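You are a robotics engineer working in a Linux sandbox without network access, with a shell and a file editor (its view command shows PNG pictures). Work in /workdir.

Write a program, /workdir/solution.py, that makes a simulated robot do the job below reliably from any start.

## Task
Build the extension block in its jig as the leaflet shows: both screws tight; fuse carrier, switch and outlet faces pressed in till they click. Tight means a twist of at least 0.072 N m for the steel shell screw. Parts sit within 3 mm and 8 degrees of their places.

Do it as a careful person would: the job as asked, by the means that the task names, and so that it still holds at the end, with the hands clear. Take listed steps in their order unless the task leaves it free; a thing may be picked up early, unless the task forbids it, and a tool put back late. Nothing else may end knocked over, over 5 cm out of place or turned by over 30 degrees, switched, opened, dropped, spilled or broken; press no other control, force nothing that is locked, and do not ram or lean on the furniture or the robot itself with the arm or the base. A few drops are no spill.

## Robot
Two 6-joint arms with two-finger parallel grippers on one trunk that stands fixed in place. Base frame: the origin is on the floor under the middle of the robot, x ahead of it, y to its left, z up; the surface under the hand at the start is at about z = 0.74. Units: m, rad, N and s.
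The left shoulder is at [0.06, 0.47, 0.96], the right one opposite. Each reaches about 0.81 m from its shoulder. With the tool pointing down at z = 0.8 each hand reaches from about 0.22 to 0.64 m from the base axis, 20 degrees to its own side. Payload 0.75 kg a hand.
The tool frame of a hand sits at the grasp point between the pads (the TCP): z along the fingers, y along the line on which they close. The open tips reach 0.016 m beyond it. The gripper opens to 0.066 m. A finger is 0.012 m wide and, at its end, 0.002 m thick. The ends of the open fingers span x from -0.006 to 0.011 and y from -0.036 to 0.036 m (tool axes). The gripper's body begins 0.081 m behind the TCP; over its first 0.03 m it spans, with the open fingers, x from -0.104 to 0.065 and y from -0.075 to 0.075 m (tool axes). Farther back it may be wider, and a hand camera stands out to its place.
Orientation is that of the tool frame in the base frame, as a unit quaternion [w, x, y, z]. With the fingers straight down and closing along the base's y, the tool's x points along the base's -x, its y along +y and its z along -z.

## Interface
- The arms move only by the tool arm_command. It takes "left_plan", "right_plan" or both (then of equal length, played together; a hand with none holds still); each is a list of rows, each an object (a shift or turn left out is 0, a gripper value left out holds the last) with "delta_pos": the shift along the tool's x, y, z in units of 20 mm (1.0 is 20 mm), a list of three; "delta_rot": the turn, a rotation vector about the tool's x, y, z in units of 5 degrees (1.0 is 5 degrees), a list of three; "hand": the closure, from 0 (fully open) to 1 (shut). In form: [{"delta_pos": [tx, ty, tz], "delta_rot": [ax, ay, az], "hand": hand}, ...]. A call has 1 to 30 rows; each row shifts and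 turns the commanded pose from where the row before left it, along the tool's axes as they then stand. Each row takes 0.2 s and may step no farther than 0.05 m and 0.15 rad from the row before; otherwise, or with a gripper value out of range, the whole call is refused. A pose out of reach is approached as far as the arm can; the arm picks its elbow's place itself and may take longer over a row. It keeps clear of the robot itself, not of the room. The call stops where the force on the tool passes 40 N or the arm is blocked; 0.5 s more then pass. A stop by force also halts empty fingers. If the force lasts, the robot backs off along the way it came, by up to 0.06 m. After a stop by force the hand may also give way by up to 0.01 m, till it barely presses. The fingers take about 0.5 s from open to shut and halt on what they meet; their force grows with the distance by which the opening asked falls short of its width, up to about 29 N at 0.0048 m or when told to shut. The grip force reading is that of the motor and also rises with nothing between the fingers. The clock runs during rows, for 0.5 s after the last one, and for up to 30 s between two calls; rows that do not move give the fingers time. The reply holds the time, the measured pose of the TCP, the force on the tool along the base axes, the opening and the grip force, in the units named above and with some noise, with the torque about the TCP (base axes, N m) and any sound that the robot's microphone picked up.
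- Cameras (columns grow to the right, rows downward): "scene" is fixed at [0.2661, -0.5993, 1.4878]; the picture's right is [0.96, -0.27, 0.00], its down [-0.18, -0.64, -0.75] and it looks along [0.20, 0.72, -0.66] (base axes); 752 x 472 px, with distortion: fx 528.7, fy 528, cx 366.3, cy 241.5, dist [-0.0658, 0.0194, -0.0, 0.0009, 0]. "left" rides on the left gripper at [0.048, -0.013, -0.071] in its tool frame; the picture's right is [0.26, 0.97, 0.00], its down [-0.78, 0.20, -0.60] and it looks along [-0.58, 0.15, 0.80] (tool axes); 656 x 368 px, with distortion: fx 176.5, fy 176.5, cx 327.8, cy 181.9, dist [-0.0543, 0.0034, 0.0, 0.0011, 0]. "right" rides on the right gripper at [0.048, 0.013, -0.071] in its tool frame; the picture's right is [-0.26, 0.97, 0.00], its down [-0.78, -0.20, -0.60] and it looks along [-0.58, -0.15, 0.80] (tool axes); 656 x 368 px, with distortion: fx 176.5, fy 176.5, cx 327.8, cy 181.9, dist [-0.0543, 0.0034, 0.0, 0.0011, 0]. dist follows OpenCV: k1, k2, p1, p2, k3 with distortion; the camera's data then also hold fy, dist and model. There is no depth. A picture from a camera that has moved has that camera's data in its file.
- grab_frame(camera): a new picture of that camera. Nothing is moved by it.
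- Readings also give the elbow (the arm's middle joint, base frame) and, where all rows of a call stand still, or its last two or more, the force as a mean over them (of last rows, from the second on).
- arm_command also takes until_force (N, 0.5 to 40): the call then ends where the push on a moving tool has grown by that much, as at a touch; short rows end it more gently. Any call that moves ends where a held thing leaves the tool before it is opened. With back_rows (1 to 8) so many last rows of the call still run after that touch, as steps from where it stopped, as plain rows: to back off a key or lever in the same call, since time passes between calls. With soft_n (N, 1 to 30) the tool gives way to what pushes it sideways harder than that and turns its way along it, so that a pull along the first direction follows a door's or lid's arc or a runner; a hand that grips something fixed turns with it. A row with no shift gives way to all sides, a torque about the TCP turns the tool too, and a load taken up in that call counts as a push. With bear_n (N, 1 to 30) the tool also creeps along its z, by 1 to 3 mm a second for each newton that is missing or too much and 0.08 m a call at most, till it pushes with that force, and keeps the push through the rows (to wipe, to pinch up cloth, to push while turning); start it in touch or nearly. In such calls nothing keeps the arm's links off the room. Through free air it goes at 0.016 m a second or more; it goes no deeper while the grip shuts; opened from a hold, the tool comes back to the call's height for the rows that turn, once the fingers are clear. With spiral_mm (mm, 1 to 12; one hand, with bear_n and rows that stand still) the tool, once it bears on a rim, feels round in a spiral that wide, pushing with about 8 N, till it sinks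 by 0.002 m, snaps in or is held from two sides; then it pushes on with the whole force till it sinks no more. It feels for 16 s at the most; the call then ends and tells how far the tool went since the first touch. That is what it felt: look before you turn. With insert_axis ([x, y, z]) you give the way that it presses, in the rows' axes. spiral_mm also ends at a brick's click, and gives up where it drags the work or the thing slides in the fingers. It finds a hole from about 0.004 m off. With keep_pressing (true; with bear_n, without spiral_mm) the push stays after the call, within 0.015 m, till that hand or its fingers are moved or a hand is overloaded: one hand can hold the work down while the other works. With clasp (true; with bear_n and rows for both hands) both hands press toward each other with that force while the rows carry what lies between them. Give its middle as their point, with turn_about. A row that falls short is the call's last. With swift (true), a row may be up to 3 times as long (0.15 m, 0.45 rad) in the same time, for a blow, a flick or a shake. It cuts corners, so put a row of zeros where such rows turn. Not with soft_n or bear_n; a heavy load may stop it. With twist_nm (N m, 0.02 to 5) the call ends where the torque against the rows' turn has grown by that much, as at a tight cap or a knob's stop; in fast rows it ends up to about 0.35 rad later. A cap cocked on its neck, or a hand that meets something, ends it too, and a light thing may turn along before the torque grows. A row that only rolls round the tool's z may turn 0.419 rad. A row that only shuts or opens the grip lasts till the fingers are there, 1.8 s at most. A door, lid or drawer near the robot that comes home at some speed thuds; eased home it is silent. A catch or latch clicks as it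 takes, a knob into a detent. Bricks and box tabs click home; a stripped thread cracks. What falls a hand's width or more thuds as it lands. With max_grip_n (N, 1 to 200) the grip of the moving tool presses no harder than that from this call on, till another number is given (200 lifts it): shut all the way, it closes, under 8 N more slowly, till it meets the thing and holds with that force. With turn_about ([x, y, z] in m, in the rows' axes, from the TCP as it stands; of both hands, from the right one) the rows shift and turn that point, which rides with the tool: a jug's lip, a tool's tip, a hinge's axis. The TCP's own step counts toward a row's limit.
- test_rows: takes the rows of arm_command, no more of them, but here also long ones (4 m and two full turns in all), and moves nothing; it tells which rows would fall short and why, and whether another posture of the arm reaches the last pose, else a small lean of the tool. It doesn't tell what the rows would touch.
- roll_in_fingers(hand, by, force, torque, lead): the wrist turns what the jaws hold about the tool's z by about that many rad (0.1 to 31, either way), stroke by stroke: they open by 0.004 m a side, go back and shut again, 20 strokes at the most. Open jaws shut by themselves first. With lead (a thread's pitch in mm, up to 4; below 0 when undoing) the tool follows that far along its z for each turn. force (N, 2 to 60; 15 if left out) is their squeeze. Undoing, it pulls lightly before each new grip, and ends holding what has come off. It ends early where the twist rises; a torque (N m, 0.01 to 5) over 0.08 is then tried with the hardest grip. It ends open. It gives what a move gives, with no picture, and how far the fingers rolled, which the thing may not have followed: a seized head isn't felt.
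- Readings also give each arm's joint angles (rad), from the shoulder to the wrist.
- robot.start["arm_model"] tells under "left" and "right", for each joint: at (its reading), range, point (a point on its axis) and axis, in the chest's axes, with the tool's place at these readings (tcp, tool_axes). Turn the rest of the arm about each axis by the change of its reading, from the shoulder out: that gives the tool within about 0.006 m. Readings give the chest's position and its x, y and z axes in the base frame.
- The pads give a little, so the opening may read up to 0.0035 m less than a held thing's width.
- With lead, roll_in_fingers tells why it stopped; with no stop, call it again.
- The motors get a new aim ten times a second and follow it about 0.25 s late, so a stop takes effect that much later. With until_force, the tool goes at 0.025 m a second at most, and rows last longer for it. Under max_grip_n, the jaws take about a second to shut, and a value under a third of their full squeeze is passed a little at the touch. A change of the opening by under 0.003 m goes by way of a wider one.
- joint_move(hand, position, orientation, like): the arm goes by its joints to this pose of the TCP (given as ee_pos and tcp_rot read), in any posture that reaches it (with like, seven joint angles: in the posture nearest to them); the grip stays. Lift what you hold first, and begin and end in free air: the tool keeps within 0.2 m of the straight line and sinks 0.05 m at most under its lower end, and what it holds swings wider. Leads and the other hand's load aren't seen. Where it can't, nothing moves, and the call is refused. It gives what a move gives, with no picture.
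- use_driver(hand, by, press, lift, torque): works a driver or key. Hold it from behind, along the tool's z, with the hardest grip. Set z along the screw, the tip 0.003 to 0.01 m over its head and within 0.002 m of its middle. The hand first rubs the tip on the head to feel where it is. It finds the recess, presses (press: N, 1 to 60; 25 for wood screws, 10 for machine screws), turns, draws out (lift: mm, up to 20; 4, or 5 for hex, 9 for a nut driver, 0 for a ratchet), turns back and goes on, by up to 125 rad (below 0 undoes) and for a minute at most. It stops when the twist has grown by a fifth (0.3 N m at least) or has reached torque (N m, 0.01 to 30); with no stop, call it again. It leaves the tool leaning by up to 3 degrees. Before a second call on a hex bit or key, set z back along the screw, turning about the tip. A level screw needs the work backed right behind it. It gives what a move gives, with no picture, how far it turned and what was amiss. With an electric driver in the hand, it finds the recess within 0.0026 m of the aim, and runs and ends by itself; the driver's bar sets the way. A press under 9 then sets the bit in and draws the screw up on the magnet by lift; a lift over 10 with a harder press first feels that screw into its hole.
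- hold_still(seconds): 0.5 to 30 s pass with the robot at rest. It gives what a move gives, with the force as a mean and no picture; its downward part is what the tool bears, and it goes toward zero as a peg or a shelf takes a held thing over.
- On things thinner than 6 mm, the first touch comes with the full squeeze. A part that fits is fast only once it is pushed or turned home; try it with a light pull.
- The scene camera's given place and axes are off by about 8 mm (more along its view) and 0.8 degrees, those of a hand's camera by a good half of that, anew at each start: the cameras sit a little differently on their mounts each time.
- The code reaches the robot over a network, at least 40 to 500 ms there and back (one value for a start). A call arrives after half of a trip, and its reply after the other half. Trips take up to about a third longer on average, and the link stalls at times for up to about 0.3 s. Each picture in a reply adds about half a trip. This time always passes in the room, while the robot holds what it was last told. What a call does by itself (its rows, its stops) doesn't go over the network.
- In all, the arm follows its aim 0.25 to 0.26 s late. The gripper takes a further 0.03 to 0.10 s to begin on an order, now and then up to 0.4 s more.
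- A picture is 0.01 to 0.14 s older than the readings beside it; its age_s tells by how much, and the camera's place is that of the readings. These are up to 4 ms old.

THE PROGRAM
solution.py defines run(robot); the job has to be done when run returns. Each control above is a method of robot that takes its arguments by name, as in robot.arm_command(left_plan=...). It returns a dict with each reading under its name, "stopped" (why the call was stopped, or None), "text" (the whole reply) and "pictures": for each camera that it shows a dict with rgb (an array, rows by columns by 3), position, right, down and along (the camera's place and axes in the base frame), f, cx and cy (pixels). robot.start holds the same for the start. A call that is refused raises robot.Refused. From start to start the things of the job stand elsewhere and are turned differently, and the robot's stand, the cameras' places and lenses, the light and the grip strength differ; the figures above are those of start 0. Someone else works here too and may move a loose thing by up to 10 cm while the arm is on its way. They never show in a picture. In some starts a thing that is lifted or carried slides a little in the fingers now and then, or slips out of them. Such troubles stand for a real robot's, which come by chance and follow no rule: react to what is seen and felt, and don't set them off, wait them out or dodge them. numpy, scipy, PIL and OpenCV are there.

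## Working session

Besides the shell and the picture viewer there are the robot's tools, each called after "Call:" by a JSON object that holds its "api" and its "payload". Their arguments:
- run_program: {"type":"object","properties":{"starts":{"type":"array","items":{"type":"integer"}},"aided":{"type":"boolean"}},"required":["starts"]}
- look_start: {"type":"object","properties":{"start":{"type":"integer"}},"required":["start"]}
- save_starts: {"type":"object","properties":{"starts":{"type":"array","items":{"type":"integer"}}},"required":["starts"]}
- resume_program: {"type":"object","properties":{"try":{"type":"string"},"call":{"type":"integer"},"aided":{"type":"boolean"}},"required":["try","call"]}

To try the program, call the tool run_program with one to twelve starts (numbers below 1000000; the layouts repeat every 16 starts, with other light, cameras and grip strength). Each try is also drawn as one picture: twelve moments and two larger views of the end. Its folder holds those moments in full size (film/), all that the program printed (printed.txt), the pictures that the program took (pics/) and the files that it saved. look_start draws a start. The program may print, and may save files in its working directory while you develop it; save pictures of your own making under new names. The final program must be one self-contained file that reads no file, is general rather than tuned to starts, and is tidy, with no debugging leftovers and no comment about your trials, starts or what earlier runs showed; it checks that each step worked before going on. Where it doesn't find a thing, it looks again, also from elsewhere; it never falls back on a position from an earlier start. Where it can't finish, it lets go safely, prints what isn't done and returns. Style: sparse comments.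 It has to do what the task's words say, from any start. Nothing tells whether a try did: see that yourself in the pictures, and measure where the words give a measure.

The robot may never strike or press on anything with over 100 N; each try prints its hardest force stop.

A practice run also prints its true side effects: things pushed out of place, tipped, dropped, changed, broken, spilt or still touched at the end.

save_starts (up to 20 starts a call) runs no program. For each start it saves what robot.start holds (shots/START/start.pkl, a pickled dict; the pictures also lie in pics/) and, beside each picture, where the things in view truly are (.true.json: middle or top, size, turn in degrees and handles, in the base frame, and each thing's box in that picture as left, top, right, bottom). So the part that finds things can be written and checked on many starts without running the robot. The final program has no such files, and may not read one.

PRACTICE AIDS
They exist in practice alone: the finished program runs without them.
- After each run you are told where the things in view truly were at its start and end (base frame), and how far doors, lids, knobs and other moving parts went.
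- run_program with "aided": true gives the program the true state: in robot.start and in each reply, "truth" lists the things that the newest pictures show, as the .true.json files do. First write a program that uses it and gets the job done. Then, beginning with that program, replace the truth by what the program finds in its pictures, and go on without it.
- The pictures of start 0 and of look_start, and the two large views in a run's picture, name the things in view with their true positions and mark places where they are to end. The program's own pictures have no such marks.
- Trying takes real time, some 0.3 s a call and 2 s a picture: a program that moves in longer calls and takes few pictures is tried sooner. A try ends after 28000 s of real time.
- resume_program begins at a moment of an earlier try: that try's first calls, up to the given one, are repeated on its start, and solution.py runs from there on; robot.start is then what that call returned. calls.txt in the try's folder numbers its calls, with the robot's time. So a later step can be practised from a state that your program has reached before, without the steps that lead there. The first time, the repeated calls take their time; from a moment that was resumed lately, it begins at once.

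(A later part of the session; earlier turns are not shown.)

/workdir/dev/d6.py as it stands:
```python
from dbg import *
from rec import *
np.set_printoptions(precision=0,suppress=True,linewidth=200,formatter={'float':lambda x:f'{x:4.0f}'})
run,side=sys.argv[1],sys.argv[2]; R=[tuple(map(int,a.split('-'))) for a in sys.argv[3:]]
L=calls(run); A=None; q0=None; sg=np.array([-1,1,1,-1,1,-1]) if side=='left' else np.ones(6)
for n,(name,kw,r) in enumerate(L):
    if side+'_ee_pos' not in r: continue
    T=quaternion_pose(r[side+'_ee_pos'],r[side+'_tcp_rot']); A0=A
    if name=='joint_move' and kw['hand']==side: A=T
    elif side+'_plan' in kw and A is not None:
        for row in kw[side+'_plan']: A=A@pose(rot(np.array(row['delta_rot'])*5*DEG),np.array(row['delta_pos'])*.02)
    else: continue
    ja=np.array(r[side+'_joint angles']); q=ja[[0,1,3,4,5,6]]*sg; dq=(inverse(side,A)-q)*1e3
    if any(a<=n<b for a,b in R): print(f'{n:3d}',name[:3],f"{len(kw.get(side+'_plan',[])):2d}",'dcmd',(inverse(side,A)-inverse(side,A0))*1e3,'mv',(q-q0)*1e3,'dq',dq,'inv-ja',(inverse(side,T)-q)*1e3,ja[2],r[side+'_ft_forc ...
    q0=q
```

```bash
cd /workdir; grep -h -B2 -A2 "spiral\|felt\|sank" runs/010_start*/log.txt | cut -c1-420 | head -70
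```

```text
[173 416s c53]       scrub [1.6, 0.4, 5.8] [-1.9, -1.9, 0.1]
[174 417s c53] TRIAL contact strip scrub [ 0.7 -0.2] OK pre [ 0.9  1.7 10.9  4.  -1.6 -0.2] end [-0.2 -1.1 -0.5 -6.1 -0.9 -2.3] 10s
[178 425s c53]    >> arm_command stopped in row 10 (left hand): it sank and bears again, or is held from two sides; the commanded pose is now the measured one stopped in row 10 (left hand): it sank and bears again, or is held from two sides; the commanded pose is now the measured one
[178 425s c53] TRIAL contact strip spiral [ 0.1 -0.9] OK pre [-0.9  1.3  7.7  2.4 -3.2  2.6] end [ 0.5  3.1 -2.2 15.5 -9.7  5.2] 6s
[184 431s c53] held contact strip 0.58 [  -1.5   -0.     0.9    3.7 -126.     1.6]
[184 431s c53] again shell 0.3 325 [ 1.7  0.6  0.9 -6.3 -3.3 -3.3] part in seat [-10.4  -5.5  12.6 -18.8 155.3   5.9]
--
[235 511s c55]       scrub [0.5, 0.7, 5.3] [-0.9, 0.9, 1.3]
[236 512s c55] TRIAL contact strip scrub [-0.7 -0.2] OK pre [-1.3  0.5  8.5  0.4  7.5 -4.7] end [-1.9  0.6  1.2 -0.7 -2.4  9.3] 9s
[240 535s c55] TRIAL contact strip spiral [-0.6 -0.5] OK pre [-0.   1.6  8.1  3.6 -3.6  6.5] end [  1.4   3.2  -0.4  16.7 -22.  -13.1] 21s
[247 542s c56] held contact strip 0.5 [-0.6  0.3 -0.4 -4.1 -9.3  5. ]
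[247 542s c56] again shell 0.22 249 [ 0.6  0.9 -0.2  0.1 -4.9  2. ] part in seat [-14.   -4.1  10.2 -41.1  46.4  -0. ]
--
[418 847s c64] TRIAL cord sleeve scrub [0.2 0.8] no pre [-1.3 -1.8  4.5 -2.4  8.2 -3.3] end [ 1.4  1.6  3.4  2.2 -9.3 -2.3] 30s
[422 869s c64]    >> arm_command  heard: pop
[422 869s c64] TRIAL cord sleeve spiral [-0.9  0.1] no pre [ 0.2 -1.3  5.9  1.8  0.2 -2.1] end [  3.9   0.2   2.4  20.7 -11.7 -14.2] 20s
[430 877s c64] held cord sleeve 0.43 [ 0.4  0.   3.1  2.1 97.5 -5.9]
[430 877s c65] again shell 0.16 285 [ 1.3 -1.   0.3 -2.3  2.6  2.1] part in seat [ -2.2 -14.2   9.   -6.3 -56.   -4.7]
--
[190 412s c59]       scrub [1.0, 0.8, 6.0] [-0.5, -0.4, 1.1]
[191 413s c59] TRIAL contact strip scrub [ 0.7 -0.2] OK pre [-0.8  1.8  9.5  4.4  1.9  1. ] end [ 0.2 -0.6  0.4 -2.2  0.6 -5.3] 8s
[195 434s c59] TRIAL contact strip spiral [ 0.1 -0.9] OK pre [-0.8 -2.3  5.8 -8.8  0.3  7.1] end [  1.5  -1.3  -1.9  23.2 -30.6  -4.2] 20s
[202 440s c59] held contact strip 0.33 [-4.2 -0.3 -2.1 -2.8  9.3 21.6]
[202 440s c59] again shell 0.3 359 [-2.2 -0.5  0.3  0.8  1.3  8.8] part in seat [-13.8  -4.6  12.8 -17.3  -8.  -41.7]
--
[253 512s c61]       scrub [1.5, 3.0, 4.8] [0.7, 2.2, 2.6]
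[254 513s c61] TRIAL contact strip scrub [-0.7 -0.2] OK pre [ 0.2 -0.5  9.7  0.9  0.2  1. ] end [ -0.1   2.2   2.4   0.9 -11.    0.9] 8s
[258 534s c61] TRIAL contact strip spiral [-0.6 -0.5] OK pre [1.3 1.9 8.  3.7 0.2 1. ] end [  5.1   5.5   1.2  21.7 -12.7 -11. ] 20s
[266 541s c62] held contact strip 0.36 [ -2.3   0.5   3.4  -5.5 -94.9   3.8]
[266 541s c62] again shell 0.2 253 [ 0.4 -1.3 -0.3  0.4 -0.7  4.2] part in seat [-14.3  -3.6  15.  -39.8 132.4  -1.1]
--
[414 759s c69]       scrub [-2.1, 0.2, 2.6]
[415 760s c69] TRIAL cord sleeve scrub [0.2 0.8] OK pre [-0.4 -0.5  5.8 -1.4 -0.9  4.6] end [-1.2  0.7  0.4  1.1  7.8  3.1] 4s
[419 781s c69] TRIAL cord sleeve spiral [-0.9  0.1] OK pre [-0.4  1.1  4.9  5.2  3.4  0.9] end [-0.7  0.8  0.4 23.2 34.7  9. ] 20s
[426 787s c70] held cord sleeve 0.3 [   1.4   -0.8   -3.4   -1.5 -139.8  -11.4]
[426 787s c70] again shell 0.25 105 [-2.6  0.5 -0.9  0.1 -0.2  4.3] part in seat [ 18.1  -7.6  17.9 -36.  114.5  24.8]
--
[173 404s c51]       scrub [1.1, -1.7, 5.4] [-0.2, -3.1, 0.2]
[174 406s c51] TRIAL contact strip scrub [ 0.7 -0.2] OK pre [ 0.6 -1.2  6.7 -2.2  0.1  4.2] end [ -0.3  -3.1  -0.8  -7.3  11.  -12.6] 10s
[178 429s c51] TRIAL contact strip spiral [ 0.1 -0.9] OK pre [-1.8 -2.   3.8 -7.7  2.9  4.7] end [  2.3  -2.9  -4.   12.3 -26.2  -6.9] 21s
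[186 437s c52] held contact strip 0.59 [ -1.4   0.2   0.6   3.5 -95.3   8.1]
[186 437s c52] again shell 0.46 235 [-1.   0.2  0.8  0.1 -1.3  0.8] part in seat [-13.7 -18.6  13.8 -45.7 125.8 -12.4]
--
[236 516s c54]       scrub [1.7, 0.8, 3.6]
[237 517s c54] TRIAL contact strip scrub [-0.7 -0.2] OK pre [-0.9 -0.6  7.5 -4.3  4.5  0.9] end [ 0.9  0.5  1.8  4.9 -9.2 -0. ] 6s
[241 540s c54] TRIAL contact strip spiral [-0.6 -0.5] OK pre [ 2.   2.6  7.7 11.8 -7.7 -0.2] end [  1.7   2.9  -0.3   8.1 -17.  -18.1] 21s
[248 547s c54] held contact strip 0.55 [-0.6  0.1 -0.2  2.9 -5.   4.4]
[248 547s c54] again shell 0.5 232 [-1.7  0.   0.3 -0.4 -2.7  0.5] part in seat [ -9.9  -7.3  12.4 -36.7  33.3 -20.8]
--
[395 813s c62]       scrub [-0.8, 1.3, 5.0] [-1.0, 2.0, 4.9] [-0.2, 0.9, 4.7] [-0.2, 1.3, 4.7] [-1.8, -0.2, 0.2]
[396 814s c62] TRIAL cord sleeve scrub [0.2 0.8] OK pre [-0.1 -0.   8.2 -8.2  1.2 -4.2] end [-1.6  0.6  0.2  5.8  1.4  4.9] 20s
[400 837s c62] TRIAL cord sleeve spiral [-0.9  0.1] no pre [ 2.2  0.3  4.6 -1.1 -2.9 -3.9] end [  1.3   1.1   4.4  14.6  15.6 -17.3] 20s
[406 843s c62] held cord sleeve 0.3 [  2.2   0.2   0.1   0.8 107.9   1. ]
[406 843s c62] again shell 0.52 270 [ -0.4  -0.    1.2   0.8   2.6 -13.1] part in seat [   4.9  -11.1    8.8  -23.8 -129.1    6.1]
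--
[181 421s c55]       scrub [0.9, -1.1, 3.4]
[182 423s c55] TRIAL contact strip scrub [ 0.7 -0.2] OK pre [ 0.   0.   5.8  2.2  1.6 -0.8] end [ 1.8 -1.2  2.5 -2.3 -5.6 -2.6] 5s
[186 446s c55] TRIAL contact strip spiral [ 0.1 -0.9] OK pre [-0.3  0.1 10.4 -3.6 -1.1 -3.6] end [  2.1   2.7  -7.1  21.  -21.8  -0.5] 21s
[195 456s c55] held contact strip 0.6 [  0.8  -0.2  -2.8  -3.9  13.  -11. ]
[195 456s c55] again shell 0.46 242 [-0.7  0.9  0.2 -0.4  0.4  1.7] part in seat [-13.9  -4.7  18.6 -44.9  29.5   2. ]
--
[245 534s c57]       scrub [2.6, -0.5, 4.3]
[246 535s c57] TRIAL contact strip scrub [-0.7 -0.2] OK pre [-1.8 -0.7  7.6 -0.8  2.6  0.9] end [ 3.1 -0.3  3.6  0.5 -4.5 -7.4] 6s
[250 557s c57] TRIAL contact strip spiral [-0.6 -0.5] no pre [ 0.7 -0.5  7.8 -3.6 -0.1 -1.7] end [  1.6  -0.2   4.7  14.7 -32.  -17.2] 21s
[256 563s c58] held contact strip 0.51 [  2.1  -0.5   0.6  12.9 139.6  24.8]
[256 563s c58] again shell 0.48 186 [-1.  -0.1  0.8 -0.5 -2.4 -3. ] part in seat [  -2.7   -1.2    9.3   -2.4 -146.9  -30.8]
--
[431 947s c69]       scrub [-0.1, -18.2, 7.8] [0.7, -16.5, 8.3] [-1.1, -13.6, 8.1] [-0.2, -15.3, 8.1] [-1.8, -13.0, 7.3] [2.4, -18.7, 7.4] [-4.7, -9.9, 7.2]
[432 948s c69] TRIAL cord sleeve scrub [0.2 0.8] no pre [  0.9 -16.9  14.1 -26.7   8.3   8.8] end [  1.6 -18.    6.4 -25.1   9.2  -0. ] 37s
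[436 968s c69]    >> arm_command stopped in row 10 (left hand): it sank and bears again, or is held from two sides; the commanded pose is now the measured one stopped in row 10 (left hand): it sank and bears again, or is held from two sides; the commanded pose is now the measured one
```

```bash
cd /workdir/dev; python3 d6.py 014_start5 left 1-125 | cut -c1-150
```

```text
Traceback (most recent call last):
  File "/workdir/dev/d6.py", line 14, in <module>
    if any(a<=n<b for a,b in R): print(f'{n:3d}',name[:3],f"{len(kw.get(side+'_plan',[])):2d}",'dcmd',(inverse(side,A)-inverse(side,A0))*1e3,'mv',(q-q0)*1e3,'dq',dq,'inv-ja',(inverse(side,T)-q)*1e3,ja[2],r[side+'_ft_force'],r[side+'_torque'])
                                                                                                                       ~~~~~~~^^^^^^^^^
  File "/workdir/dev/lib.py", line 121, in inverse
    w = T[..., :3, 3] - HAND * T[..., :3, 2] - SHOULDER[side]
        ~^^^^^^^^^^^^
TypeError: 'NoneType' object is not subscriptable
```

```bash
cd /workdir/dev; sed -i 's/    if any(a<=n<b for a,b in R): print/    if A0 is not None and any(a<=n<b for a,b in R): print/' d6.py; python3 d6.py 014_start5 left 1-22 73-94 | cut -c1-125;  python3 d6.py 014_start5 right 124-148 | cut -c1-125
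```

```text
  5 arm  1 dcmd [   0  -11    6    0   -6   -0] mv [   0    0    2    0   -2    0] dq [   1  -10    2   -2   -3    1] inv-ja 
  7 arm  3 dcmd [   6   63    8  -15  -51   23] mv [   2   45   17  -12  -57   18] dq [   5    8   -6   -5    3    6] inv-ja 
  8 arm  3 dcmd [  -4   25  -23   -0  -14    1] mv [   0   26  -17   -5  -12    3] dq [   1    6  -12   -1    1    5] inv-ja 
  9 arm  3 dcmd [  -1   12   17   11  -14  -12] mv [   0   11    7   10  -14   -2] dq [   0    7   -2    0    1   -5] inv-ja 
 10 arm  2 dcmd [   0    2  -17  -10    7   -0] mv [   0    3   -7   -7    8   -3] dq [   0    6  -12   -2    0   -3] inv-ja 
 11 arm  5 dcmd [   0   -0    0   -3    4   -2] mv [   0    0    0   -2    0   -4] dq [   1    6  -11   -3    4   -0] inv-ja 
 12 arm  6 dcmd [  -1  -87  -14    1   80   -4] mv [   0  -68   -7    2   77   -8] dq [   0  -14  -18   -5    7    4] inv-ja 
 13 arm 30 dcmd [-260  280 -612   11  346 -3398] mv [-257  260 -609    9  348 -3393] dq [  -3    6  -21   -3    5   -1] inv-j
 14 arm  4 dcmd [   0   35   37   -0  -64    0] mv [   0   35   22   -2  -63   -4] dq [  -3    6   -5   -1    4    3] inv-ja 
 15 joi  0 dcmd [   2   -4    9    1   -3   -2] mv [   0    0    6    0   -2    0] dq [  -0    2   -2   -0    2    1] inv-ja 
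 16 arm  3 dcmd [   7   33  -12   -8  -36   12] mv [   2   30    3   -3  -44    6] dq [   5    4  -17   -5   10    7] inv-ja 
 18 arm  1 dcmd [   2   10  -13    9   17    9] mv [   2    9   -9    3   13    7] dq [   5    5  -20    1   14    9] inv-ja 
 19 arm  2 dcmd [  -5    9   -3   -8  -14    2] mv [   0   10   -7   -3   -2    7] dq [  -0    4  -16   -4    1    3] inv-ja 
 20 arm  1 dcmd [   0  -17   24    4   -8   -5] mv [   0    2   18    0  -21    0] dq [  -0  -15  -10   -0   14   -1] inv-ja 
 74 arm 30 dcmd [ 159  -96  188   14  -42 1842] mv [ 157  -94  176    9  -37 1834] dq [   2  -22    0    5    3    3] inv-ja 
 75 arm 22 dcmd [ 133  -83  150   12  -31 1576] mv [ 133  -84  151   10  -35 1576] dq [   1  -20   -1    6    7    2] inv-ja 
 76 joi  0 dcmd [  -2   22    7   -3   -8   -2] mv [   0    0    8    4   -5    0] dq [  -1    1   -2   -1    3   -0] inv-ja 
 77 arm  1 dcmd [   0  -12    6    0   -6    0] mv [   0    0    5   -4   -3    2] dq [  -1  -11   -1    3    0   -2] inv-ja 
 79 arm  2 dcmd [   6   55  -15   -8  -40   18] mv [   0   37   -1   -5  -37    7] dq [   5    7  -15   -0   -2    9] inv-ja 
 80 arm  3 dcmd [  -4   22   -5   10  -16    3] mv [   0   26   -9    5  -16    7] dq [   0    4  -11    4   -2    5] inv-ja 
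 81 arm  3 dcmd [   0   12   -1  -10  -11  -10] mv [   0   14   -3  -10  -12    0] dq [   1    2  -10    4   -1   -5] inv-ja 
 82 arm  2 dcmd [   0  -27   15   11    8    0] mv [   0   -2    3    9    7   -2] dq [   1  -22    2    6    0   -2] inv-ja 
 83 arm  5 dcmd [  -0    1    2    2    4   -3] mv [   3   -5    5    3   -7    0] dq [  -2  -17   -1    5   12   -6] inv-ja 
 84 arm  6 dcmd [   1  -66  -19    5   66   -2] mv [   2  -63   -3    7   70   -3] dq [  -3  -20  -17    4    7   -5] inv-ja 
 85 arm 30 dcmd [-324  161 -390  -19  254 -3362] mv [-321  138 -393  -12  256 -3360] dq [  -7    4  -13   -4    5   -7] inv-j
 86 arm  5 dcmd [ -11   43   24   -0  -59 -112] mv [ -14   47    5   -2  -54 -115] dq [  -3    0    6   -2   -0   -4] inv-ja 
 87 joi  0 dcmd [   3    1    4    2   -2    2] mv [   0    0    9    0   -3    0] dq [  -0    1    0    0    0   -2] inv-ja 
 88 arm  3 dcmd [   6   28   -6    5  -38    8] mv [   1   26    0    4  -33    0] dq [   5    3   -6    1   -5    6] inv-ja 
 90 arm  1 dcmd [   3    7   -1  -11   -3   10] mv [   0    5    0   -2   -7    1] dq [   8    5   -8   -8   -1   15] inv-ja 
 91 arm  3 dcmd [  -8   10    1   13   -8   -2] mv [   0    9   -2    2   -7    9] dq [   0    6   -4    3   -2    4] inv-ja 
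 92 arm  1 dcmd [   0  -19   10   -2   -3   -5] mv [   0    0    0    3    1    0] dq [   0  -13    6   -3   -7   -0] inv-ja 
128 arm  1 dcmd [   0  -13    6   -0   -6    0] mv [   0    0    0   -2    2    0] dq [  -1  -13    5    3   -8   -1] inv-ja 
130 arm  2 dcmd [  -9   49  -85   -7   55   15] mv [  -5   28  -67   -4   45    5] dq [  -4    8  -13   -0    2    9] inv-ja 
131 joi  0 dcmd [   4   -7   30    2  -18   -8] mv [   0    0   16    0  -15    2] dq [  -0    1    1    2   -1   -0] inv-ja 
132 arm  1 dcmd [  -0  -14    6   -0   -6    0] mv [   0    0    2    2    2    0] dq [  -0  -13    5   -0   -9   -0] inv-ja 
134 arm  2 dcmd [  -0   41   11   13  -35   31] mv [   0   25   10   12  -30   22] dq [  -1    4    6    0  -14    9] inv-ja 
135 arm  3 dcmd [   0   16  -16  -10  -19    4] mv [   0   16   -7  -10  -16    6] dq [  -1    4   -2    0  -17    7] inv-ja 
136 arm  4 dcmd [   0   12   18    9  -15    1] mv [   0    7   18    3  -28    1] dq [  -0    8   -2    6   -3    7] inv-ja 
137 arm  5 dcmd [   0   -7   13   -1  -13    2] mv [   0    1    0    6   -2    0] dq [  -0    0   11   -1  -14    9] inv-ja 
138 arm  6 dcmd [   1  -76  -26    3   67  -12] mv [   0  -52   -5    1   58    4] dq [   0  -23  -10    2   -5   -7] inv-ja 
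139 arm 30 dcmd [ -16  118 -239   98  -61 2534] mv [  -9   91 -248   98  -59 2531] dq [  -6    4   -1    2   -7   -4] inv-ja 
140 arm  2 dcmd [  -0   12   11    1  -22   -2] mv [  -2    5   15    0  -28   -4] dq [  -4   10   -5    2   -1   -2] inv-ja 
141 joi  0 dcmd [   5   -8   11   -3   -1    1] mv [   0    0    9    0   -5   -2] dq [   1    2   -3   -0    3    1] inv-ja 
142 arm  4 dcmd [  -0   34  -12    0  -38    6] mv [   0   31    0    2  -37    0] dq [   0    4  -14   -2    2    7] inv-ja 
144 arm  2 dcmd [  36  118 -235  -93  231   62] mv [  33  109 -216  -94  218   63] dq [   3   13  -33   -1   16    5] inv-ja 
145 arm  3 dcmd [  -2   13   -8   -5   -4    2] mv [   2   26  -33   -6   12    7] dq [  -1    0   -8    0   -1    1] inv-ja 
146 arm  1 dcmd [   0  -16   16    1   -6    1] mv [   0    1    8   -1   -8    0] dq [  -1  -17    0    2    1    2] inv-ja 
```

```bash
cd /workdir; grep -h "TRIAL" runs/010_start*/log.txt | sed 's/.*TRIAL //; s/ \[[^]]*\] / /; s/ pre.*//' | sort | uniq -c; grep -h "PECK\|SCRUB\|TRIAL\|DONE" runs/011_start*/log.txt runs/012*/log.txt | cut -c1-200 | head -90
```

```text
      8 contact strip corner OK
      9 contact strip corner no
     14 contact strip peck OK
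      2 contact strip peck no
     15 contact strip scrub OK
      1 contact strip scrub no
      7 contact strip spiral OK
      1 contact strip spiral no
     14 cord sleeve corner no
      2 cord sleeve peck OK
     10 cord sleeve peck no
      3 cord sleeve scrub OK
     11 cord sleeve scrub no
      2 cord sleeve spiral OK
      2 cord sleeve spiral no
      4 fuse carrier corner OK
      8 fuse carrier peck OK
      3 fuse carrier scrub OK
      1 fuse carrier scrub no
      1 outlet face corner OK
      3 outlet face corner no
      2 outlet face peck OK
      4 outlet face peck no
      3 outlet face scrub no
      2 screw corner no
      3 screw peck OK
      2 screw peck no
      1 screw scrub OK
      1 screw scrub no
      5 switch corner OK
      7 switch peck OK
      1 switch peck no
      3 switch scrub OK
      1 switch scrub no
      2 upper shell corner no
      2 upper shell peck OK
      2 upper shell peck no
      2 upper shell scrub no
[33 1201s c6] PECK contact strip 0 IN z-6 t4 h-7.3 off [-0.  0.  0.] aimed [2.5, -4.0, -0.0, 4.0, 2.8, 0.0] seen [3.1, -4.1] read [1.1, -6.5, -7.0] seen [1.0, -6.5, -7.1, 3.3, 1.8, -0.3] df [ 2. -1. -
[50 1222s c7] PECK contact strip 1 IN z-6 t1 h-7.1 off [-0.1 -0.1  0. ] aimed [0.1, 0.2, 0.0, 1.2, -1.2, -0.0] seen [0.2, 0.6] read [-2.0, -1.2, -7.0] seen [-1.8, -1.1, -7.2, 0.2, -0.7, -0.0] df [ 2. 
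[62 1236s c8] PECK contact strip 2 IN z-6 t2 h-7.6 off [-0. -0.  0.] aimed [0.2, 0.1, -0.0, 1.3, -2.1, -0.1] seen [0.2, 0.1] read [-2.0, -1.7, -7.5] seen [-1.2, -1.3, -7.7, 0.8, -1.4, 0.2] df [ 8. -8.
[74 1251s c8] PECK contact strip 3 IN z-6 t3 h-7.6 off [ 0.1 -0.1  0. ] aimed [1.1, 0.6, -0.0, 2.2, -2.5, -0.2] seen [1.1, 0.6] read [-1.0, -1.2, -7.6] seen [-1.4, -0.7, -7.7, 1.7, -1.6, -0.1] df [ 1.
[92 1273s c9] PECK contact strip 4 IN z-6 t1 h-8.1 off [-0. -0.  0.] aimed [0.3, 1.0, 0.0, 0.5, -1.2, 0.1] seen [0.3, 0.8] read [-1.9, -1.2, -7.4] seen [-2.0, -1.3, -7.8, -0.0, -1.1, 0.2] df [-2.  2. 
[100 1282s c10] PECK contact strip 5 IN z-5 t2 h-5.2 off [ 0.1 -0.1  0. ] aimed [0.1, -0.2, 0.0, 0.8, -2.1, 0.1] seen [0.3, -0.5] read [-1.5, -1.4, -5.4] seen [-1.6, -1.2, -5.7, 0.7, -2.3, 0.2] df [ 5
[117 1303s c11] PECK contact strip 6 IN z-6 t1 h-7.8 off [-0.  0.  0.] aimed [0.2, 1.0, -0.0, 0.5, -1.0, 0.1] seen [0.2, 1.0] read [-1.9, -0.9, -7.7] seen [-1.3, -1.2, -7.8, 0.1, -0.6, 0.0] df [ 3. -4
[134 1324s c11] PECK contact strip 7 IN z-6 t2 h-7.9 off [ 0.2 -0.2  0. ] aimed [0.5, 0.4, -0.0, 1.1, -1.3, 0.2] seen [0.5, 0.4] read [-1.8, -1.5, -7.8] seen [-1.6, -1.5, -7.8, 0.9, -1.4, 0.2] df [ 8.
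[147 1340s c12] PECK contact strip 8 IN z-6 t4 h-8.1 off [0. 0. 0.] aimed [1.1, 0.8, -0.0, 3.1, -3.0, -0.2] seen [0.9, 0.9] read [-1.3, -1.0, -7.7] seen [-1.5, -0.9, -8.0, 2.6, -2.5, -0.1] df [ 4. -3.
[160 1356s c13] PECK contact strip 9 IN z-6 t1 h-6.8 off [-0.1  0.3  0. ] aimed [0.0, 0.7, 0.0, 0.2, -0.2, 0.1] seen [0.3, 0.9] read [-1.8, -1.1, -7.6] seen [-1.6, -1.3, -7.8, -0.5, -0.7, -0.1] df [ 1
[172 1371s c13] PECK contact strip 10 IN z-6 t3 h-8.2 off [-0.5  0.3  0. ] aimed [0.6, 0.8, 0.0, 1.6, -1.8, -0.2] seen [0.6, 0.8] read [-1.7, -1.0, -8.0] seen [-1.5, -0.8, -7.8, 1.4, -1.5, -0.1] df [1
[184 1386s c14] PECK contact strip 11 IN z-6 t4 h-8.2 off [0.5 0.4 0. ] aimed [1.2, 1.2, -0.0, 2.9, -3.0, -0.0] seen [1.2, 1.2] read [-1.1, -0.6, -8.1] seen [-1.1, -0.6, -7.9, 2.5, -2.4, 0.0] df [  8.
[202 1407s c15] PECK contact strip 12 IN z-6 t3 h-4.6 off [-0.1 -0.6  0. ] aimed [0.5, -0.0, 0.0, 0.4, -1.1, 0.1] seen [0.2, 0.0] read [-0.9, -1.1, -5.7] seen [-0.8, -1.3, -5.9, 0.2, -0.2, 0.3] df [ 1
[215 1422s c16] PECK contact strip 13 IN z-6 t3 h-8.2 off [0.6 0.1 0. ] aimed [1.3, 0.8, 0.0, 1.9, -1.9, 0.0] seen [1.0, 1.2] read [-1.3, -0.7, -7.8] seen [-1.3, -1.1, -8.3, 1.4, -2.0, 0.1] df [ 9. -9
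[232 1443s c17] PECK contact strip 14 IN z-6 t3 h-6.2 off [0. 0. 0.] aimed [1.3, 0.1, 0.0, 1.0, 0.1, -0.0] seen [1.3, 0.1] read [-0.6, -1.3, -6.5] seen [-1.6, -1.2, -6.4, 0.7, 0.6, -0.1] df [ 4. -5. -
[390 1619s c23] PECK switch 0 IN z-7 t3 h-3.0 off [ 0. -0.  0.] aimed [-1.6, -1.0, 0.0, 2.1, 1.0, 0.1] seen [-3.6, 0.5] read [-3.1, 0.1, -6.4] seen [-1.4, -0.1, -6.5, 1.8, -0.2, 0.4] df [7. 9. 5.]
[403 1634s c23] PECK switch 1 IN z-6 t4 h-4.9 off [0.1 0.4 0. ] aimed [-2.5, 1.3, 0.0, 3.5, 0.2, 0.3] seen [-3.3, 1.8] read [-1.8, 0.5, -5.7] seen [-2.0, 0.5, -5.5, 2.9, 0.4, 0.3] df [ 6.  8. -4.]
[420 1654s c24] PECK switch 2 IN z-3 t1 h-2.1 off [-0.  0.  0.] aimed [0.7, 0.0, -0.0, -0.3, 0.2, 0.1] seen [0.7, 0.0] read [1.1, -0.4, -2.2] seen [2.0, 1.7, -2.0, -0.8, -0.4, 0.5] df [-5. -3.  8.]
[432 1668s c25] PECK switch 3 IN z-3 t2 h-1.5 off [0.7 0.4 0. ] aimed [1.8, 1.9, 0.0, -1.8, 0.7, -0.2] seen [1.8, 1.9] read [2.0, 1.6, -1.6] seen [2.5, 1.7, -2.4, -1.9, -0.1, -0.2] df [-3. -3.  7.]
[445 1682s c26] PECK switch 4 IN z-2 t3 h-1.9 off [ 0. -0.  0.] aimed [1.1, 1.4, 0.0, -3.8, 2.7, -0.2] seen [1.8, 2.2] read [2.7, 1.4, -3.6] seen [2.7, 1.4, -3.7, -4.2, 1.2, -0.1] df [-6. -7.  5.]
[463 1702s c27] PECK switch 5 IN z-2 t2 h-4.2 off [0.3 0.3 0. ] aimed [2.2, 2.7, -0.0, -3.2, 3.1, -0.5] seen [1.9, 2.3] read [2.8, 1.5, -3.9] seen [2.9, 1.5, -3.7, -3.0, 1.7, -0.4] df [-6. -8.  4.]
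[480 1722s c27] PECK switch 6 IN z-2 t3 h-2.5 off [-0.  0.  0.] aimed [2.1, 1.9, -0.0, -3.4, 3.5, 0.1] seen [2.1, 1.9] read [2.8, 1.6, -2.7] seen [2.8, 1.7, -3.6, -3.7, 2.7, -0.3] df [6. 5. 8.]
[497 1742s c28] PECK switch 7 IN z-3 t2 h-4.5 off [0.3 0.2 0. ] aimed [1.1, 2.1, -0.0, -0.1, 1.6, -0.6] seen [1.1, 2.1] read [2.1, 1.1, -4.5] seen [2.7, 1.8, -2.7, -0.3, 1.7, -0.2] df [-1.  0. -4.]
[510 1756s c29] PECK switch 8 IN z-2 t2 h-2.4 off [ 0. -0.  0.] aimed [0.5, 1.9, 0.0, -2.3, 5.1, -0.3] seen [1.7, 2.7] read [2.8, 1.8, -4.3] seen [2.8, 1.7, -4.6, -2.7, 6.1, -0.0] df [-2. -2. -6.]
[528 1777s c30] PECK switch 9 IN z-2 t3 h-5.4 off [-1.  -0.5  0. ] aimed [-0.2, 2.0, 0.0, -2.5, 4.3, -0.1] seen [1.6, 2.9] read [2.9, 1.9, -4.4] seen [3.0, 1.8, -4.7, -3.0, 5.7, -0.1] df [ 5.  4. -4.]
[545 1797s c31] PECK switch 10 IN z-6 t2 h-8.1 off [ 0. -0.  0.] aimed [0.2, 4.1, 0.0, -2.4, 5.2, -0.1] seen [0.2, 4.1] read [2.7, 1.6, -8.2] seen [4.2, -0.1, -7.3, -2.2, -1.5, -0.3] df [-2. -2. -6.]
[557 1812s c31] PECK switch 11 IN z-6 t3 h-7.1 off [ 0.2 -0.3  0. ] aimed [1.3, 2.1, -0.0, -3.3, 1.9, -0.1] seen [1.3, 2.1] read [3.1, 0.5, -7.3] seen [-1.5, 0.2, -9.4, -3.7, 7.1, -0.5] df [ 4.  4. -8
[575 1834s c32] PECK switch 12 IN z-7 t0 h-9.0 off [-0.8  0.5  0. ] aimed [-1.8, 1.9, 0.0, 1.0, 2.7, -0.0] seen [-3.4, 2.6] read [-1.2, 0.7, -7.7] seen [-0.9, 0.8, -8.0, 0.4, 1.3, 0.1] df [ 1.  2. -7.
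[588 1849s c33] PECK switch 13 IN z-7 t1 h-7.8 off [0.8 0.6 0. ] aimed [-3.4, 2.6, 0.0, 2.0, 2.5, 0.3] seen [-3.6, 2.6] read [-1.4, 0.7, -7.9] seen [-1.5, 0.8, -8.3, 1.4, 1.7, 0.2] df [ 3.  2. -7.]
[605 1870s c33] PECK switch 14 IN z-2 t3 h-4.4 off [0.2 1.  0. ] aimed [0.8, 2.7, 0.0, -2.5, 2.4, -0.3] seen [0.8, 2.7] read [1.9, 1.7, -4.3] seen [2.6, 1.7, -5.8, -3.1, 1.0, 0.0] df [-7. -6. -7.]
[622 1890s c34] PECK switch 15 IN z-3 t2 h-5.6 off [0.1 1.  0. ] aimed [-0.4, 1.8, -0.0, 0.5, 4.9, -0.3] seen [-0.4, 1.8] read [1.1, 0.5, -5.6] seen [3.1, 0.8, -7.4, -0.1, 4.5, 0.1] df [ 5.  7. -4.]
[639 1912s c35] PECK switch 16 IN z-7 t1 h-9.4 off [-0. -0.  0.] aimed [0.2, 2.0, -0.0, -0.7, 2.9, -0.3] seen [0.2, 2.0] read [3.0, -0.0, -9.3] seen [3.2, 0.5, -8.0, -0.9, 3.0, -0.2] df [ 1.  0. -8.]
[716 2067s c42] PECK cord sleeve 0 IN z-2 t12 h-2.3 off [0. 0. 0.] aimed [-0.4, 0.2, -0.0, 1.1, 1.5, 0.0] seen [-1.7, 0.8] read [-1.1, 0.2, -2.5] seen [-1.1, 0.3, -2.6, 0.9, 1.9, -0.0] df [-2. -2.  6.
[729 2081s c43] PECK cord sleeve 1 IN z-2 t13 h-2.3 off [0.6 0.2 0. ] aimed [-1.4, -0.1, -0.0, 3.5, 1.1, 0.4] seen [-1.8, 0.7] read [-1.9, 0.5, -2.8] seen [-1.5, 0.3, -2.7, 3.4, -0.1, 0.4] df [-3. -1.
[746 2100s c44] PECK cord sleeve 2 IN z-2 t14 h-3.3 off [-0. -0.  0.] aimed [-1.9, 0.9, 0.0, 2.4, -0.3, 0.5] seen [-1.9, 0.9] read [-1.3, 0.1, -3.4] seen [-1.2, 0.3, -3.4, 2.2, -1.1, 0.4] df [-1. -1. 
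[763 2119s c44] PECK cord sleeve 3 IN z-2 t12 h-4.1 off [-0.7 -0.3  0. ] aimed [-1.5, 1.1, 0.0, -0.1, 1.5, -0.4] seen [-1.5, 1.1] read [-0.4, 0.2, -4.1] seen [-1.1, 0.0, -3.0, -0.2, 2.1, -0.4] df [ 8.
[776 2134s c45] PECK cord sleeve 4 IN z-2 t12 h-3.0 off [0. 0. 0.] aimed [-1.8, 0.5, -0.0, 1.2, 2.2, 0.5] seen [-2.0, 0.5] read [-1.1, -0.2, -3.5] seen [-1.0, -0.2, -3.4, 0.9, 2.8, 0.5] df [ 0. -1.  6
[794 2154s c46] PECK cord sleeve 5 IN z-2 t14 h-4.4 off [-0.9 -0.   0. ] aimed [-2.1, 1.3, 0.0, 1.0, -0.1, 0.3] seen [-1.4, 1.0] read [-1.4, 0.4, -3.5] seen [-1.3, 0.4, -3.6, 0.9, -1.8, 0.2] df [ -9. 
[806 2167s c46] PECK cord sleeve 6 IN z-2 t14 h-3.0 off [0. 0. 0.] aimed [-1.2, 0.9, 0.0, 1.4, -1.6, 0.2] seen [-1.2, 0.9] read [-0.6, 0.3, -3.2] seen [-0.8, 0.4, -3.5, 1.2, -1.6, 0.2] df [0. 1. 6.]
[823 2187s c47] PECK cord sleeve 7 IN z-2 t12 h-3.1 off [ 0.1 -0.1  0. ] aimed [-1.1, 0.9, -0.0, 0.1, 0.7, 0.2] seen [-1.1, 0.9] read [-0.5, 0.3, -3.4] seen [-0.8, 0.2, -3.3, -0.2, 1.2, 0.1] df [6. 8.
[836 2201s c48] PECK cord sleeve 8 IN z-2 t12 h-3.0 off [-0.  0.  0.] aimed [-1.5, 0.7, -0.0, 0.8, 1.3, 0.4] seen [-1.7, 0.7] read [-1.0, 0.1, -3.1] seen [-1.0, 0.0, -3.0, 0.7, 1.8, 0.3] df [6. 7. 8.]
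[849 2215s c49] PECK cord sleeve 9 IN z-2 t13 h-2.9 off [0.3 0.1 0. ] aimed [-1.8, 0.6, -0.0, 2.3, 1.5, 0.3] seen [-2.0, 0.6] read [-1.7, 0.1, -2.8] seen [-1.6, 0.1, -2.9, 2.3, 0.7, 0.2] df [-11. -13.
[861 2228s c49] PECK cord sleeve 10 IN z-2 t13 h-2.7 off [-0.8  0.6  0. ] aimed [-1.9, 0.8, 0.0, 3.6, 0.6, 0.0] seen [-1.9, 0.8] read [-1.3, 0.3, -2.9] seen [-1.1, 0.1, -2.7, 3.5, 0.3, 0.0] df [2. 3. 
[878 2248s c50] PECK cord sleeve 11 IN z-2 t13 h-3.0 off [-0.8  0.6  0. ] aimed [-1.3, 0.9, -0.0, 1.0, -0.6, 0.4] seen [-1.3, 0.9] read [-1.2, 0.5, -3.0] seen [-1.2, 0.4, -2.8, 1.1, -1.2, 0.2] df [-4.
[891 2262s c50] PECK cord sleeve 12 IN z-2 t12 h-2.7 off [-1.  -0.2  0. ] aimed [-1.7, 0.6, -0.0, 1.5, -0.5, 0.2] seen [-2.0, 0.9] read [-1.3, 0.3, -3.2] seen [-1.0, 0.3, -3.0, 1.3, -0.8, 0.0] df [6. 
[904 2276s c51] PECK cord sleeve 13 IN z-2 t14 h-2.6 off [0.8 0.6 0. ] aimed [-1.0, 1.0, -0.0, 3.8, -1.5, 0.3] seen [-1.6, 0.9] read [-1.3, 0.3, -2.9] seen [-1.1, 0.1, -2.8, 3.7, -1.0, 0.3] df [-1. -0
[921 2295s c52] PECK cord sleeve 14 IN z-2 t13 h-3.5 off [-0.  0.  0.] aimed [-1.1, 0.7, 0.0, 0.6, 0.8, 0.3] seen [-1.1, 0.7] read [-0.5, 0.1, -3.5] seen [-1.4, 1.0, -3.1, 0.3, 0.2, 0.2] df [-4. -5.  
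[963 2361s c55] PECK contact strip 0 IN z-6 t2 h-3.1 off [0. 0. 0.] aimed [1.5, -4.4, -0.0, 4.5, 1.4, 0.0] seen [0.8, -4.7] read [-0.2, -5.7, -3.8] seen [-0.2, -5.8, -3.8, 3.6, 2.7, 0.1] df [-1.  1.  
[981 2382s c56] PECK contact strip 1 IN z-6 t4 h-4.0 off [-0.3 -0.2  0. ] aimed [1.0, -3.7, 0.0, 4.2, 1.4, -0.1] seen [0.8, -4.4] read [-0.5, -6.4, -4.2] seen [-0.3, -6.1, -4.1, 3.5, 1.7, 0.2] df [ 3.
[998 2402s c56] PECK contact strip 2 IN z-6 t6 h-4.2 off [-0.1  0.6  0. ] aimed [1.7, -4.1, 0.0, 6.3, 2.5, -0.2] seen [1.7, -4.1] read [0.5, -5.6, -4.2] seen [0.3, -5.8, -4.2, 5.9, 2.1, 0.2] df [ 0. -
[1015 2422s c57] PECK contact strip 3 IN z-6 t6 h-4.1 off [-0.6 -0.1  0. ] aimed [1.9, -4.5, -0.0, 6.0, 2.1, -0.1] seen [1.9, -4.5] read [0.5, -5.4, -4.2] seen [0.5, -5.4, -4.4, 5.9, 1.6, 0.1] df [ 1.
[1033 2444s c58] PECK contact strip 4 IN z-6 t7 h-4.5 off [-0.4  0.4  0. ] aimed [1.8, -4.4, -0.0, 7.2, 3.0, -0.2] seen [1.0, -4.9] read [-0.3, -6.3, -4.2] seen [-0.0, -5.9, -4.2, 6.8, 1.8, 0.1] df [ 
[1051 2465s c59] PECK contact strip 5 IN z-6 t3 h-4.7 off [-0.2  0.6  0. ] aimed [-0.1, -4.2, -0.0, 3.1, 1.4, 0.1] seen [0.1, -4.4] read [-1.0, -5.7, -4.3] seen [-1.3, -5.7, -4.3, 2.6, 1.6, 0.4] df [ 
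[1068 2485s c59] PECK contact strip 6 IN z-6 t5 h-4.2 off [0. 0. 0.] aimed [1.0, -4.2, 0.0, 4.6, 1.4, -0.1] seen [1.0, -4.2] read [-0.1, -5.6, -4.0] seen [-0.1, -6.0, -4.2, 4.7, 1.4, 0.0] df [ 2. -3. 
```

```bash
cd /workdir; for r in 010_start14 010_start2 010_start4 010_start5; do echo $r; grep -h "sleeve" runs/$r/log.txt | grep -v "held\|again\|refit" | cut -c1-170 | tail -5; done; grep -h "DONE" runs/01[12]*/log.txt | cut -c1-120; grep -h "HOVER cord" runs/01*/log.txt | cut -c1-250
```

```text
010_start14
[464 947s c65] TRIAL cord sleeve corner [0. 0.] no pre [ 0.  -1.7  5.7 -6.3 -5.1 -3.7] end [ 4.  -0.9  7.1 -2.4 -7.9  2.6] 11s
[476 979s c66] TRIAL cord sleeve scrub [0. 0.] no pre [ 1.4 -1.9  7.3 -5.  -0.6 -4.2] end [  5.2  -3.1   6.2  -0.6 -10.4  -7.4] 31s
[481 986s c66] TRIAL cord sleeve peck [0. 0.] no pre [ 0.4 -4.1  2.1 -3.1  6.1 -7.6] end [ 1.8 -3.2  1.9  1.7 -5.5 -7.7] 5s
[488 997s c66] TRIAL cord sleeve corner [0. 0.] no pre [-3.  -0.9  0.1 -0.4  1.6 -1.2] end [  3.1  -2.8   3.9  -0.2  -8.7 -10. ] 10s
[500 1029s c66] TRIAL cord sleeve scrub [0. 0.] no pre [ 1.1 -0.7  6.6  0.4  3.6 -7.9] end [  3.3  -2.8   4.   -1.1 -10.2  -2.7] 31s
010_start2
[460 849s c71] TRIAL cord sleeve corner [0. 0.] no pre [ 1.4  0.8  3.1  2.7 -4.5  2.8] end [-1.9  5.7 10.9 19.  17.   2.3] 9s
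[472 880s c71] TRIAL cord sleeve scrub [0. 0.] no pre [ 0.   2.8 10.9  7.2  5.8 -4.2] end [-2.2  5.1 10.6 13.2 17.  -0.3] 30s
[477 886s c71] TRIAL cord sleeve peck [0. 0.] no pre [ 0.9  2.7  9.   1.7  7.6 -6.4] end [ 0.3  3.1  8.8  7.7  7.6 -4.2] 5s
[484 896s c71] TRIAL cord sleeve corner [0. 0.] no pre [ 0.   0.2  0.9 -0.2 -3.8 -3.1] end [-0.   3.9  8.8  5.3 13.1 -1.2] 8s
[496 926s c71] TRIAL cord sleeve scrub [0. 0.] no pre [ 1.2  2.7  9.   0.3  6.2 -6.3] end [-0.1  4.   8.5 12.3  3.4 -2. ] 29s
010_start4
[387 793s c61] TRIAL cord sleeve scrub [0.2 0.6] OK pre [ 0.3  1.5  6.4  4.5 -0.1 -3.8] end [-1.7 -0.3  0.4 -1.4  2.7  7.5] 13s
[396 814s c62] TRIAL cord sleeve scrub [0.2 0.8] OK pre [-0.1 -0.   8.2 -8.2  1.2 -4.2] end [-1.6  0.6  0.2  5.8  1.4  4.9] 20s
[400 837s c62] TRIAL cord sleeve spiral [-0.9  0.1] no pre [ 2.2  0.3  4.6 -1.1 -2.9 -3.9] end [  1.3   1.1   4.4  14.6  15.6 -17.3] 20s
[409 848s c62] TRIAL cord sleeve peck [0. 0.] OK pre [ 1.3  0.7  0.6 -3.5  1.4  1.9] end [ 1.2  0.8  0.3  0.8 -2.8  0.4] 6s
[417 858s c62] done cord sleeve true [106.  -1.  13.] yaw -2 tilt 0 z [0.755, 0.775]
010_start5
[420 909s c69] TRIAL cord sleeve scrub [0.2 0.6] no pre [  0.5 -19.8  14.9 -37.2   8.6   4.8] end [  2.6 -18.2   9.2 -23.7   8.    0.6] 39s
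[432 948s c69] TRIAL cord sleeve scrub [0.2 0.8] no pre [  0.9 -16.9  14.1 -26.7   8.3   8.8] end [  1.6 -18.    6.4 -25.1   9.2  -0. ] 37s
[436 968s c69] TRIAL cord sleeve spiral [-0.9  0.1] OK pre [  1.1 -18.7  11.  -29.7  14.    9. ] end [  0.5 -21.8 -26.6  -9.7  -9.7   8. ] 19s
[447 986s c69] TRIAL cord sleeve peck [0. 0.] OK pre [ -2.6  -0.2   2.8 -10.    8.5   8. ] end [-0.8  0.7 -0.6 -0.6  4.8  7.3] 8s
[455 995s c70] done cord sleeve true [-222. -132.   10.] yaw 88 tilt 0 z [0.752, 0.772]
```

```bash
cd /workdir/dev; cat z.py zz.py dbg.py; ls ../runs/012_start5/dbg | tr '\n' ' ' | cut -c1-1500
```

```text
"z.py RUN call[:x0,y0,x1,y1] ... plain + overlay crops"
from show import *
ims=[];lab=[];crop=[250,30,410,190]
for a in sys.argv[1:]:
    if '_' in a: run=a; continue
    if ',' in a: crop=[int(x) for x in a.split(',')]; continue
    v,items=getview(run,int(a)); items=[(s,T) for s,T in items if s is not MAT_SHAPE]
    ims+=[draw(v,[],700,crop,flip=False),draw(v,items,700,crop,flip=False)]; lab+=[a,v.tag]
grid(ims,2,labels=lab)
"zz.py [-o] RUN call ... crops"
from show import *
ims=[];lab=[];crop=[260,80,400,220]; over='-o' in sys.argv
for a in sys.argv[1:]:
    if a[0]=='-': continue
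    if '_' in a: run=a; continue
    if ',' in a: crop=[int(x) for x in a.split(',')]; continue
    v,items=getview(run,int(a)); items=[(s,T) for s,T in items if s is not MAT_SHAPE and s is not LOWER and s is not CLOSED]
    ims+=[draw(v,items if over else [],460,crop,flip=False)]; lab+=[run[1:3]+' '+a]
grid(ims,3,labels=lab)
import os; os.environ.setdefault('OMP_NUM_THREADS','1')
from lib import *
import pickle, json, glob, time, sys
np.set_printoptions(precision=3,suppress=True,linewidth=200)
def shot(s): return pickle.load(open(f'/workdir/shots/{s}/start.pkl','rb'))
def draw(v,items,size=400,crop=None,pad=14,flip=True,mask=False):
    pts=[]
    for M,T in items:
        e=M.edges(T,v)
        if len(e.points): pts.append((v.project(apply(T,e.points-e.spans*.22)),v.project(apply(T,e.points+e.spans*.22))))
    h,w=v.rgb.shape[:2]
    if crop is None:
        if pts: a=np.vstack([q[0] for q in pts]); crop=[int(max(0,a[:,0].min()-pad)),int(max(0,a[:,1].min()-pad)),int(min(w,a[:,0].max()+pad)),int(min(h,a[:,1].max()+pad))]
        else: crop=[0,0,w,h]
    im=v.rgb[...,::-1].copy()
    if mask: im[cv2.morphologyEx((v.range==0).astype(np.uint8),cv2.MORPH_GRADIENT,np.ones((2,2),np.uint8))>0]=(255,0,255)
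    im=im[crop[1]:crop[3],crop[0]:crop[2]]; sc=size/max(im.shape[:2])
    im=(255*np.clip(im/np.percentile(im,99.7),0,1)**0.8).astype(np.uint8)
    im=cv2.resize(im,None,fx=sc,fy=sc,interpolation=cv2.INTER_CUBIC)
    for k,(A,B) in enumerate(pts):
        for a,b in zip(A,B):
            f=lambda u:tuple((((u-crop[:2]+.5)*sc-.5)*16).round().astype(int).tolist())
            cv2.line(im,f(a),f(b),[(0,0,255),(0,255,0),(255,128,0),(0,255,255),(255,0,255)][k%5],1,cv2.LINE_AA,4)
    return im[::-1,::-1].copy() if flip else im
def grid(ims,cols,out='/workdir/v/a.png',labels=None):
    h=max(i.shape[0] for i in ims); w=max(i.shape[1] for i in ims); rows=(len(ims)+cols-1)//cols
    W=np.zeros((rows*h,cols*w,3),np.uint8)
    for k,i in enumerate(ims):
        W[k//cols*h:k//cols*h+i.shape[0],k%cols*w:k%cols*w+i.shape[1]]=i
        if labels is not None: cv2.putText(W,str(labels[k]),(k%cols*w+3,k//cols*h+14),0,0.5,(0,255,255),1)
    cv2.imwrite(out,W)
0006_look.pkl 0006_refit.pkl 0016_held.pkl 0016_look.pkl 0022_held.pkl 0022_look.pkl 0031_held.pkl 0031_look.pkl 0033_held.pkl 0033_look.pkl 0040_held.pkl 0040_look.pkl 0048_held.pkl 0048_look.pkl 0050_held.pkl 0050_look.pkl 0062_held.pkl 0062_look.pkl 0074_held.pkl 0074_look.pkl 0081_held.pkl 0081_look.pkl 0090_held.pkl 0090_look.pkl 0092_held.pkl 0092_look.pkl 0098_held.pkl 0098_look.pkl 0100_held.pkl 0100_look.pkl 0107_held.pkl 0107_look.pkl 0117_held.pkl 0117_look.pkl 0124_held.pkl 0124_look.pkl 0134_held.pkl 0134_look.pkl 0145_held.pkl 0145_look.pkl 0147_held.pkl 0147_look.pkl 0154_held.pkl 0154_look.pkl 0158_held.pkl 0158_look.pkl 0160_held.pkl 0160_look.pkl 0172_held.pkl 0172_look.pkl 0184_held.pkl 0184_look.pkl 0191_held.pkl 0191_look.pkl 0200_held.pkl 0200_look.pkl 0202_held.pkl 0202_look.pkl 0213_held.pkl 0213_look.pkl 0215_held.pkl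 0215_look.pkl 0222_held.pkl 0222_look.pkl 0232_held.pkl 0232_look.pkl 0237_held.pkl 0237_look.pkl 0241_done.pkl 0241_look.pkl 0248_look.pkl 0248_refit.pkl 0250_look.pkl 0250_refit.pkl 0259_held.pkl 0259_look.pkl 0264_ramp.pkl 0268_ramp.pkl 0272_ramp.pkl 0276_ramp.pkl 0280_ramp.pkl 0284_ramp.pkl 0288_ramp.pkl 0292_ramp.pkl 0296_ramp.pkl 0300_ramp.pkl 0304_ramp.pkl 0308_ramp.pkl 0312_ramp.pkl 0316_ramp.pkl 0320_ramp.pkl 0324_ramp.pkl 0328_ramp.pkl 0332_ramp.pkl 0336_ramp.pkl 0340_ramp.pkl 0344_ramp.pkl 0348_ramp.pkl 0352_ramp.pkl 0356_ramp.pkl 0360_ramp.pkl 0364_ramp.pkl 0368_ramp.pkl 0372_ramp.pkl 0379_held.pkl 0379_look.pkl 0388_held.pkl
```

```bash
cd /workdir; grep -n "sleeve" runs/012_start5/log.txt | head -14 | cut -c1-220; ls runs/012_start5/dbg | grep held | awk -F_ '$1>680 && $1<740' | tr '\n' ' '; cd dev; python3 z.py 012_start5 260,70,410,210 687 714
```

```text
339:[673 1977s c38] plan cord sleeve inf
341:[673 1977s c39] pick cord sleeve left cost 1.02 0.14 tilt 15.03 q [-0.543  0.803  1.332 -0.312  0.983 -1.57 ]
344:[676 1987s c39]   refit cord sleeve 1.2 0.55 0.84 [-0.6  0.1  0.1 -0.4 -0.5 12.6] err [ 2. -1. -0.] tilt 0/0 yaw 157/158.0
348:[687 2016s c40]   held cord sleeve [0.19 0.15 0.13 0.11 0.27 0.1  0.13 0.06] [ -0.6  -0.2  -0.1  -2.6 113.    1.6] tilt 5.48 1
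349:[690 2021s c40] set down cord sleeve [112.552 -55.7    -0.2  ] [ 0.8 -0.1  0.9 -6.1  3.1 -3.8] 6
351:[692 2025s c40] plan cord sleeve 0.73
352:[692 2025s c40] pick cord sleeve right cost 0.73 0.72 tilt 0.0 q [ 0.931  0.763  1.351  0.     1.028 -0.131]
354:[695 2037s c41]   refit cord sleeve 1.08 0.49 0.75 [-0.2 -0.6  0.2  0.7 -0.5 -7.1] err [-2.  1. -0.] tilt 0/0 yaw -121/-122.0
358:[703 2051s c41]   held cord sleeve [0.35 0.21 0.15 0.13 0.23 0.22 0.09 0.15] [ -0.2   0.3  -0.2  -0.6 -18.8   1. ] tilt 0.78 1
359:[705 2055s c41] hover cord sleeve right [ 0.865  0.897  1.012 -0.003  1.309 -0.736] tool [[1.0, 0.01, 0.06], [0.02, -1.0, -0.05], [0.06, 0.05, -1.0]]
362:[709 2060s c42]   held cord sleeve [0.26 0.19 0.13 0.1  0.24 0.18 0.22 0.1 ] [ 0.2  0.2  0.1 -1.7 -0.5  2.2] tilt 0.51 13
365:[714 2065s c42]   held cord sleeve [0.32 0.24 0.15 0.12 0.25 0.24 0.26 0.17] [ -0.2   0.1   0.3  -1.3 -14.3   2.2] tilt 2.11 12
367:[716 2067s c42]   held cord sleeve [0.32 0.24 0.14 0.08 0.27 0.19 0.23 0.17] [-0.  -0.1  0.1  0.2  2.4  0.8] tilt 2.12 12
368:[716 2067s c42] PECK cord sleeve 0 IN z-2 t12 h-2.3 off [0. 0. 0.] aimed [-0.4, 0.2, -0.0, 1.1, 1.5, 0.0] seen [-1.7, 0.8] read [-1.1, 0.2, -2.5] seen [-1.1, 0.3, -2.6, 0.9, 1.9, -0.0] df [-2. -2.  6.]
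0687_held.pkl 0703_held.pkl 0709_held.pkl 0714_held.pkl 0716_held.pkl 0727_held.pkl 0729_held.pkl 0736_held.pkl 
```

```bash
cd /workdir/dev; python3 z.py 012_start5 250,60,410,200 703 714
```

```text
(no output)
```

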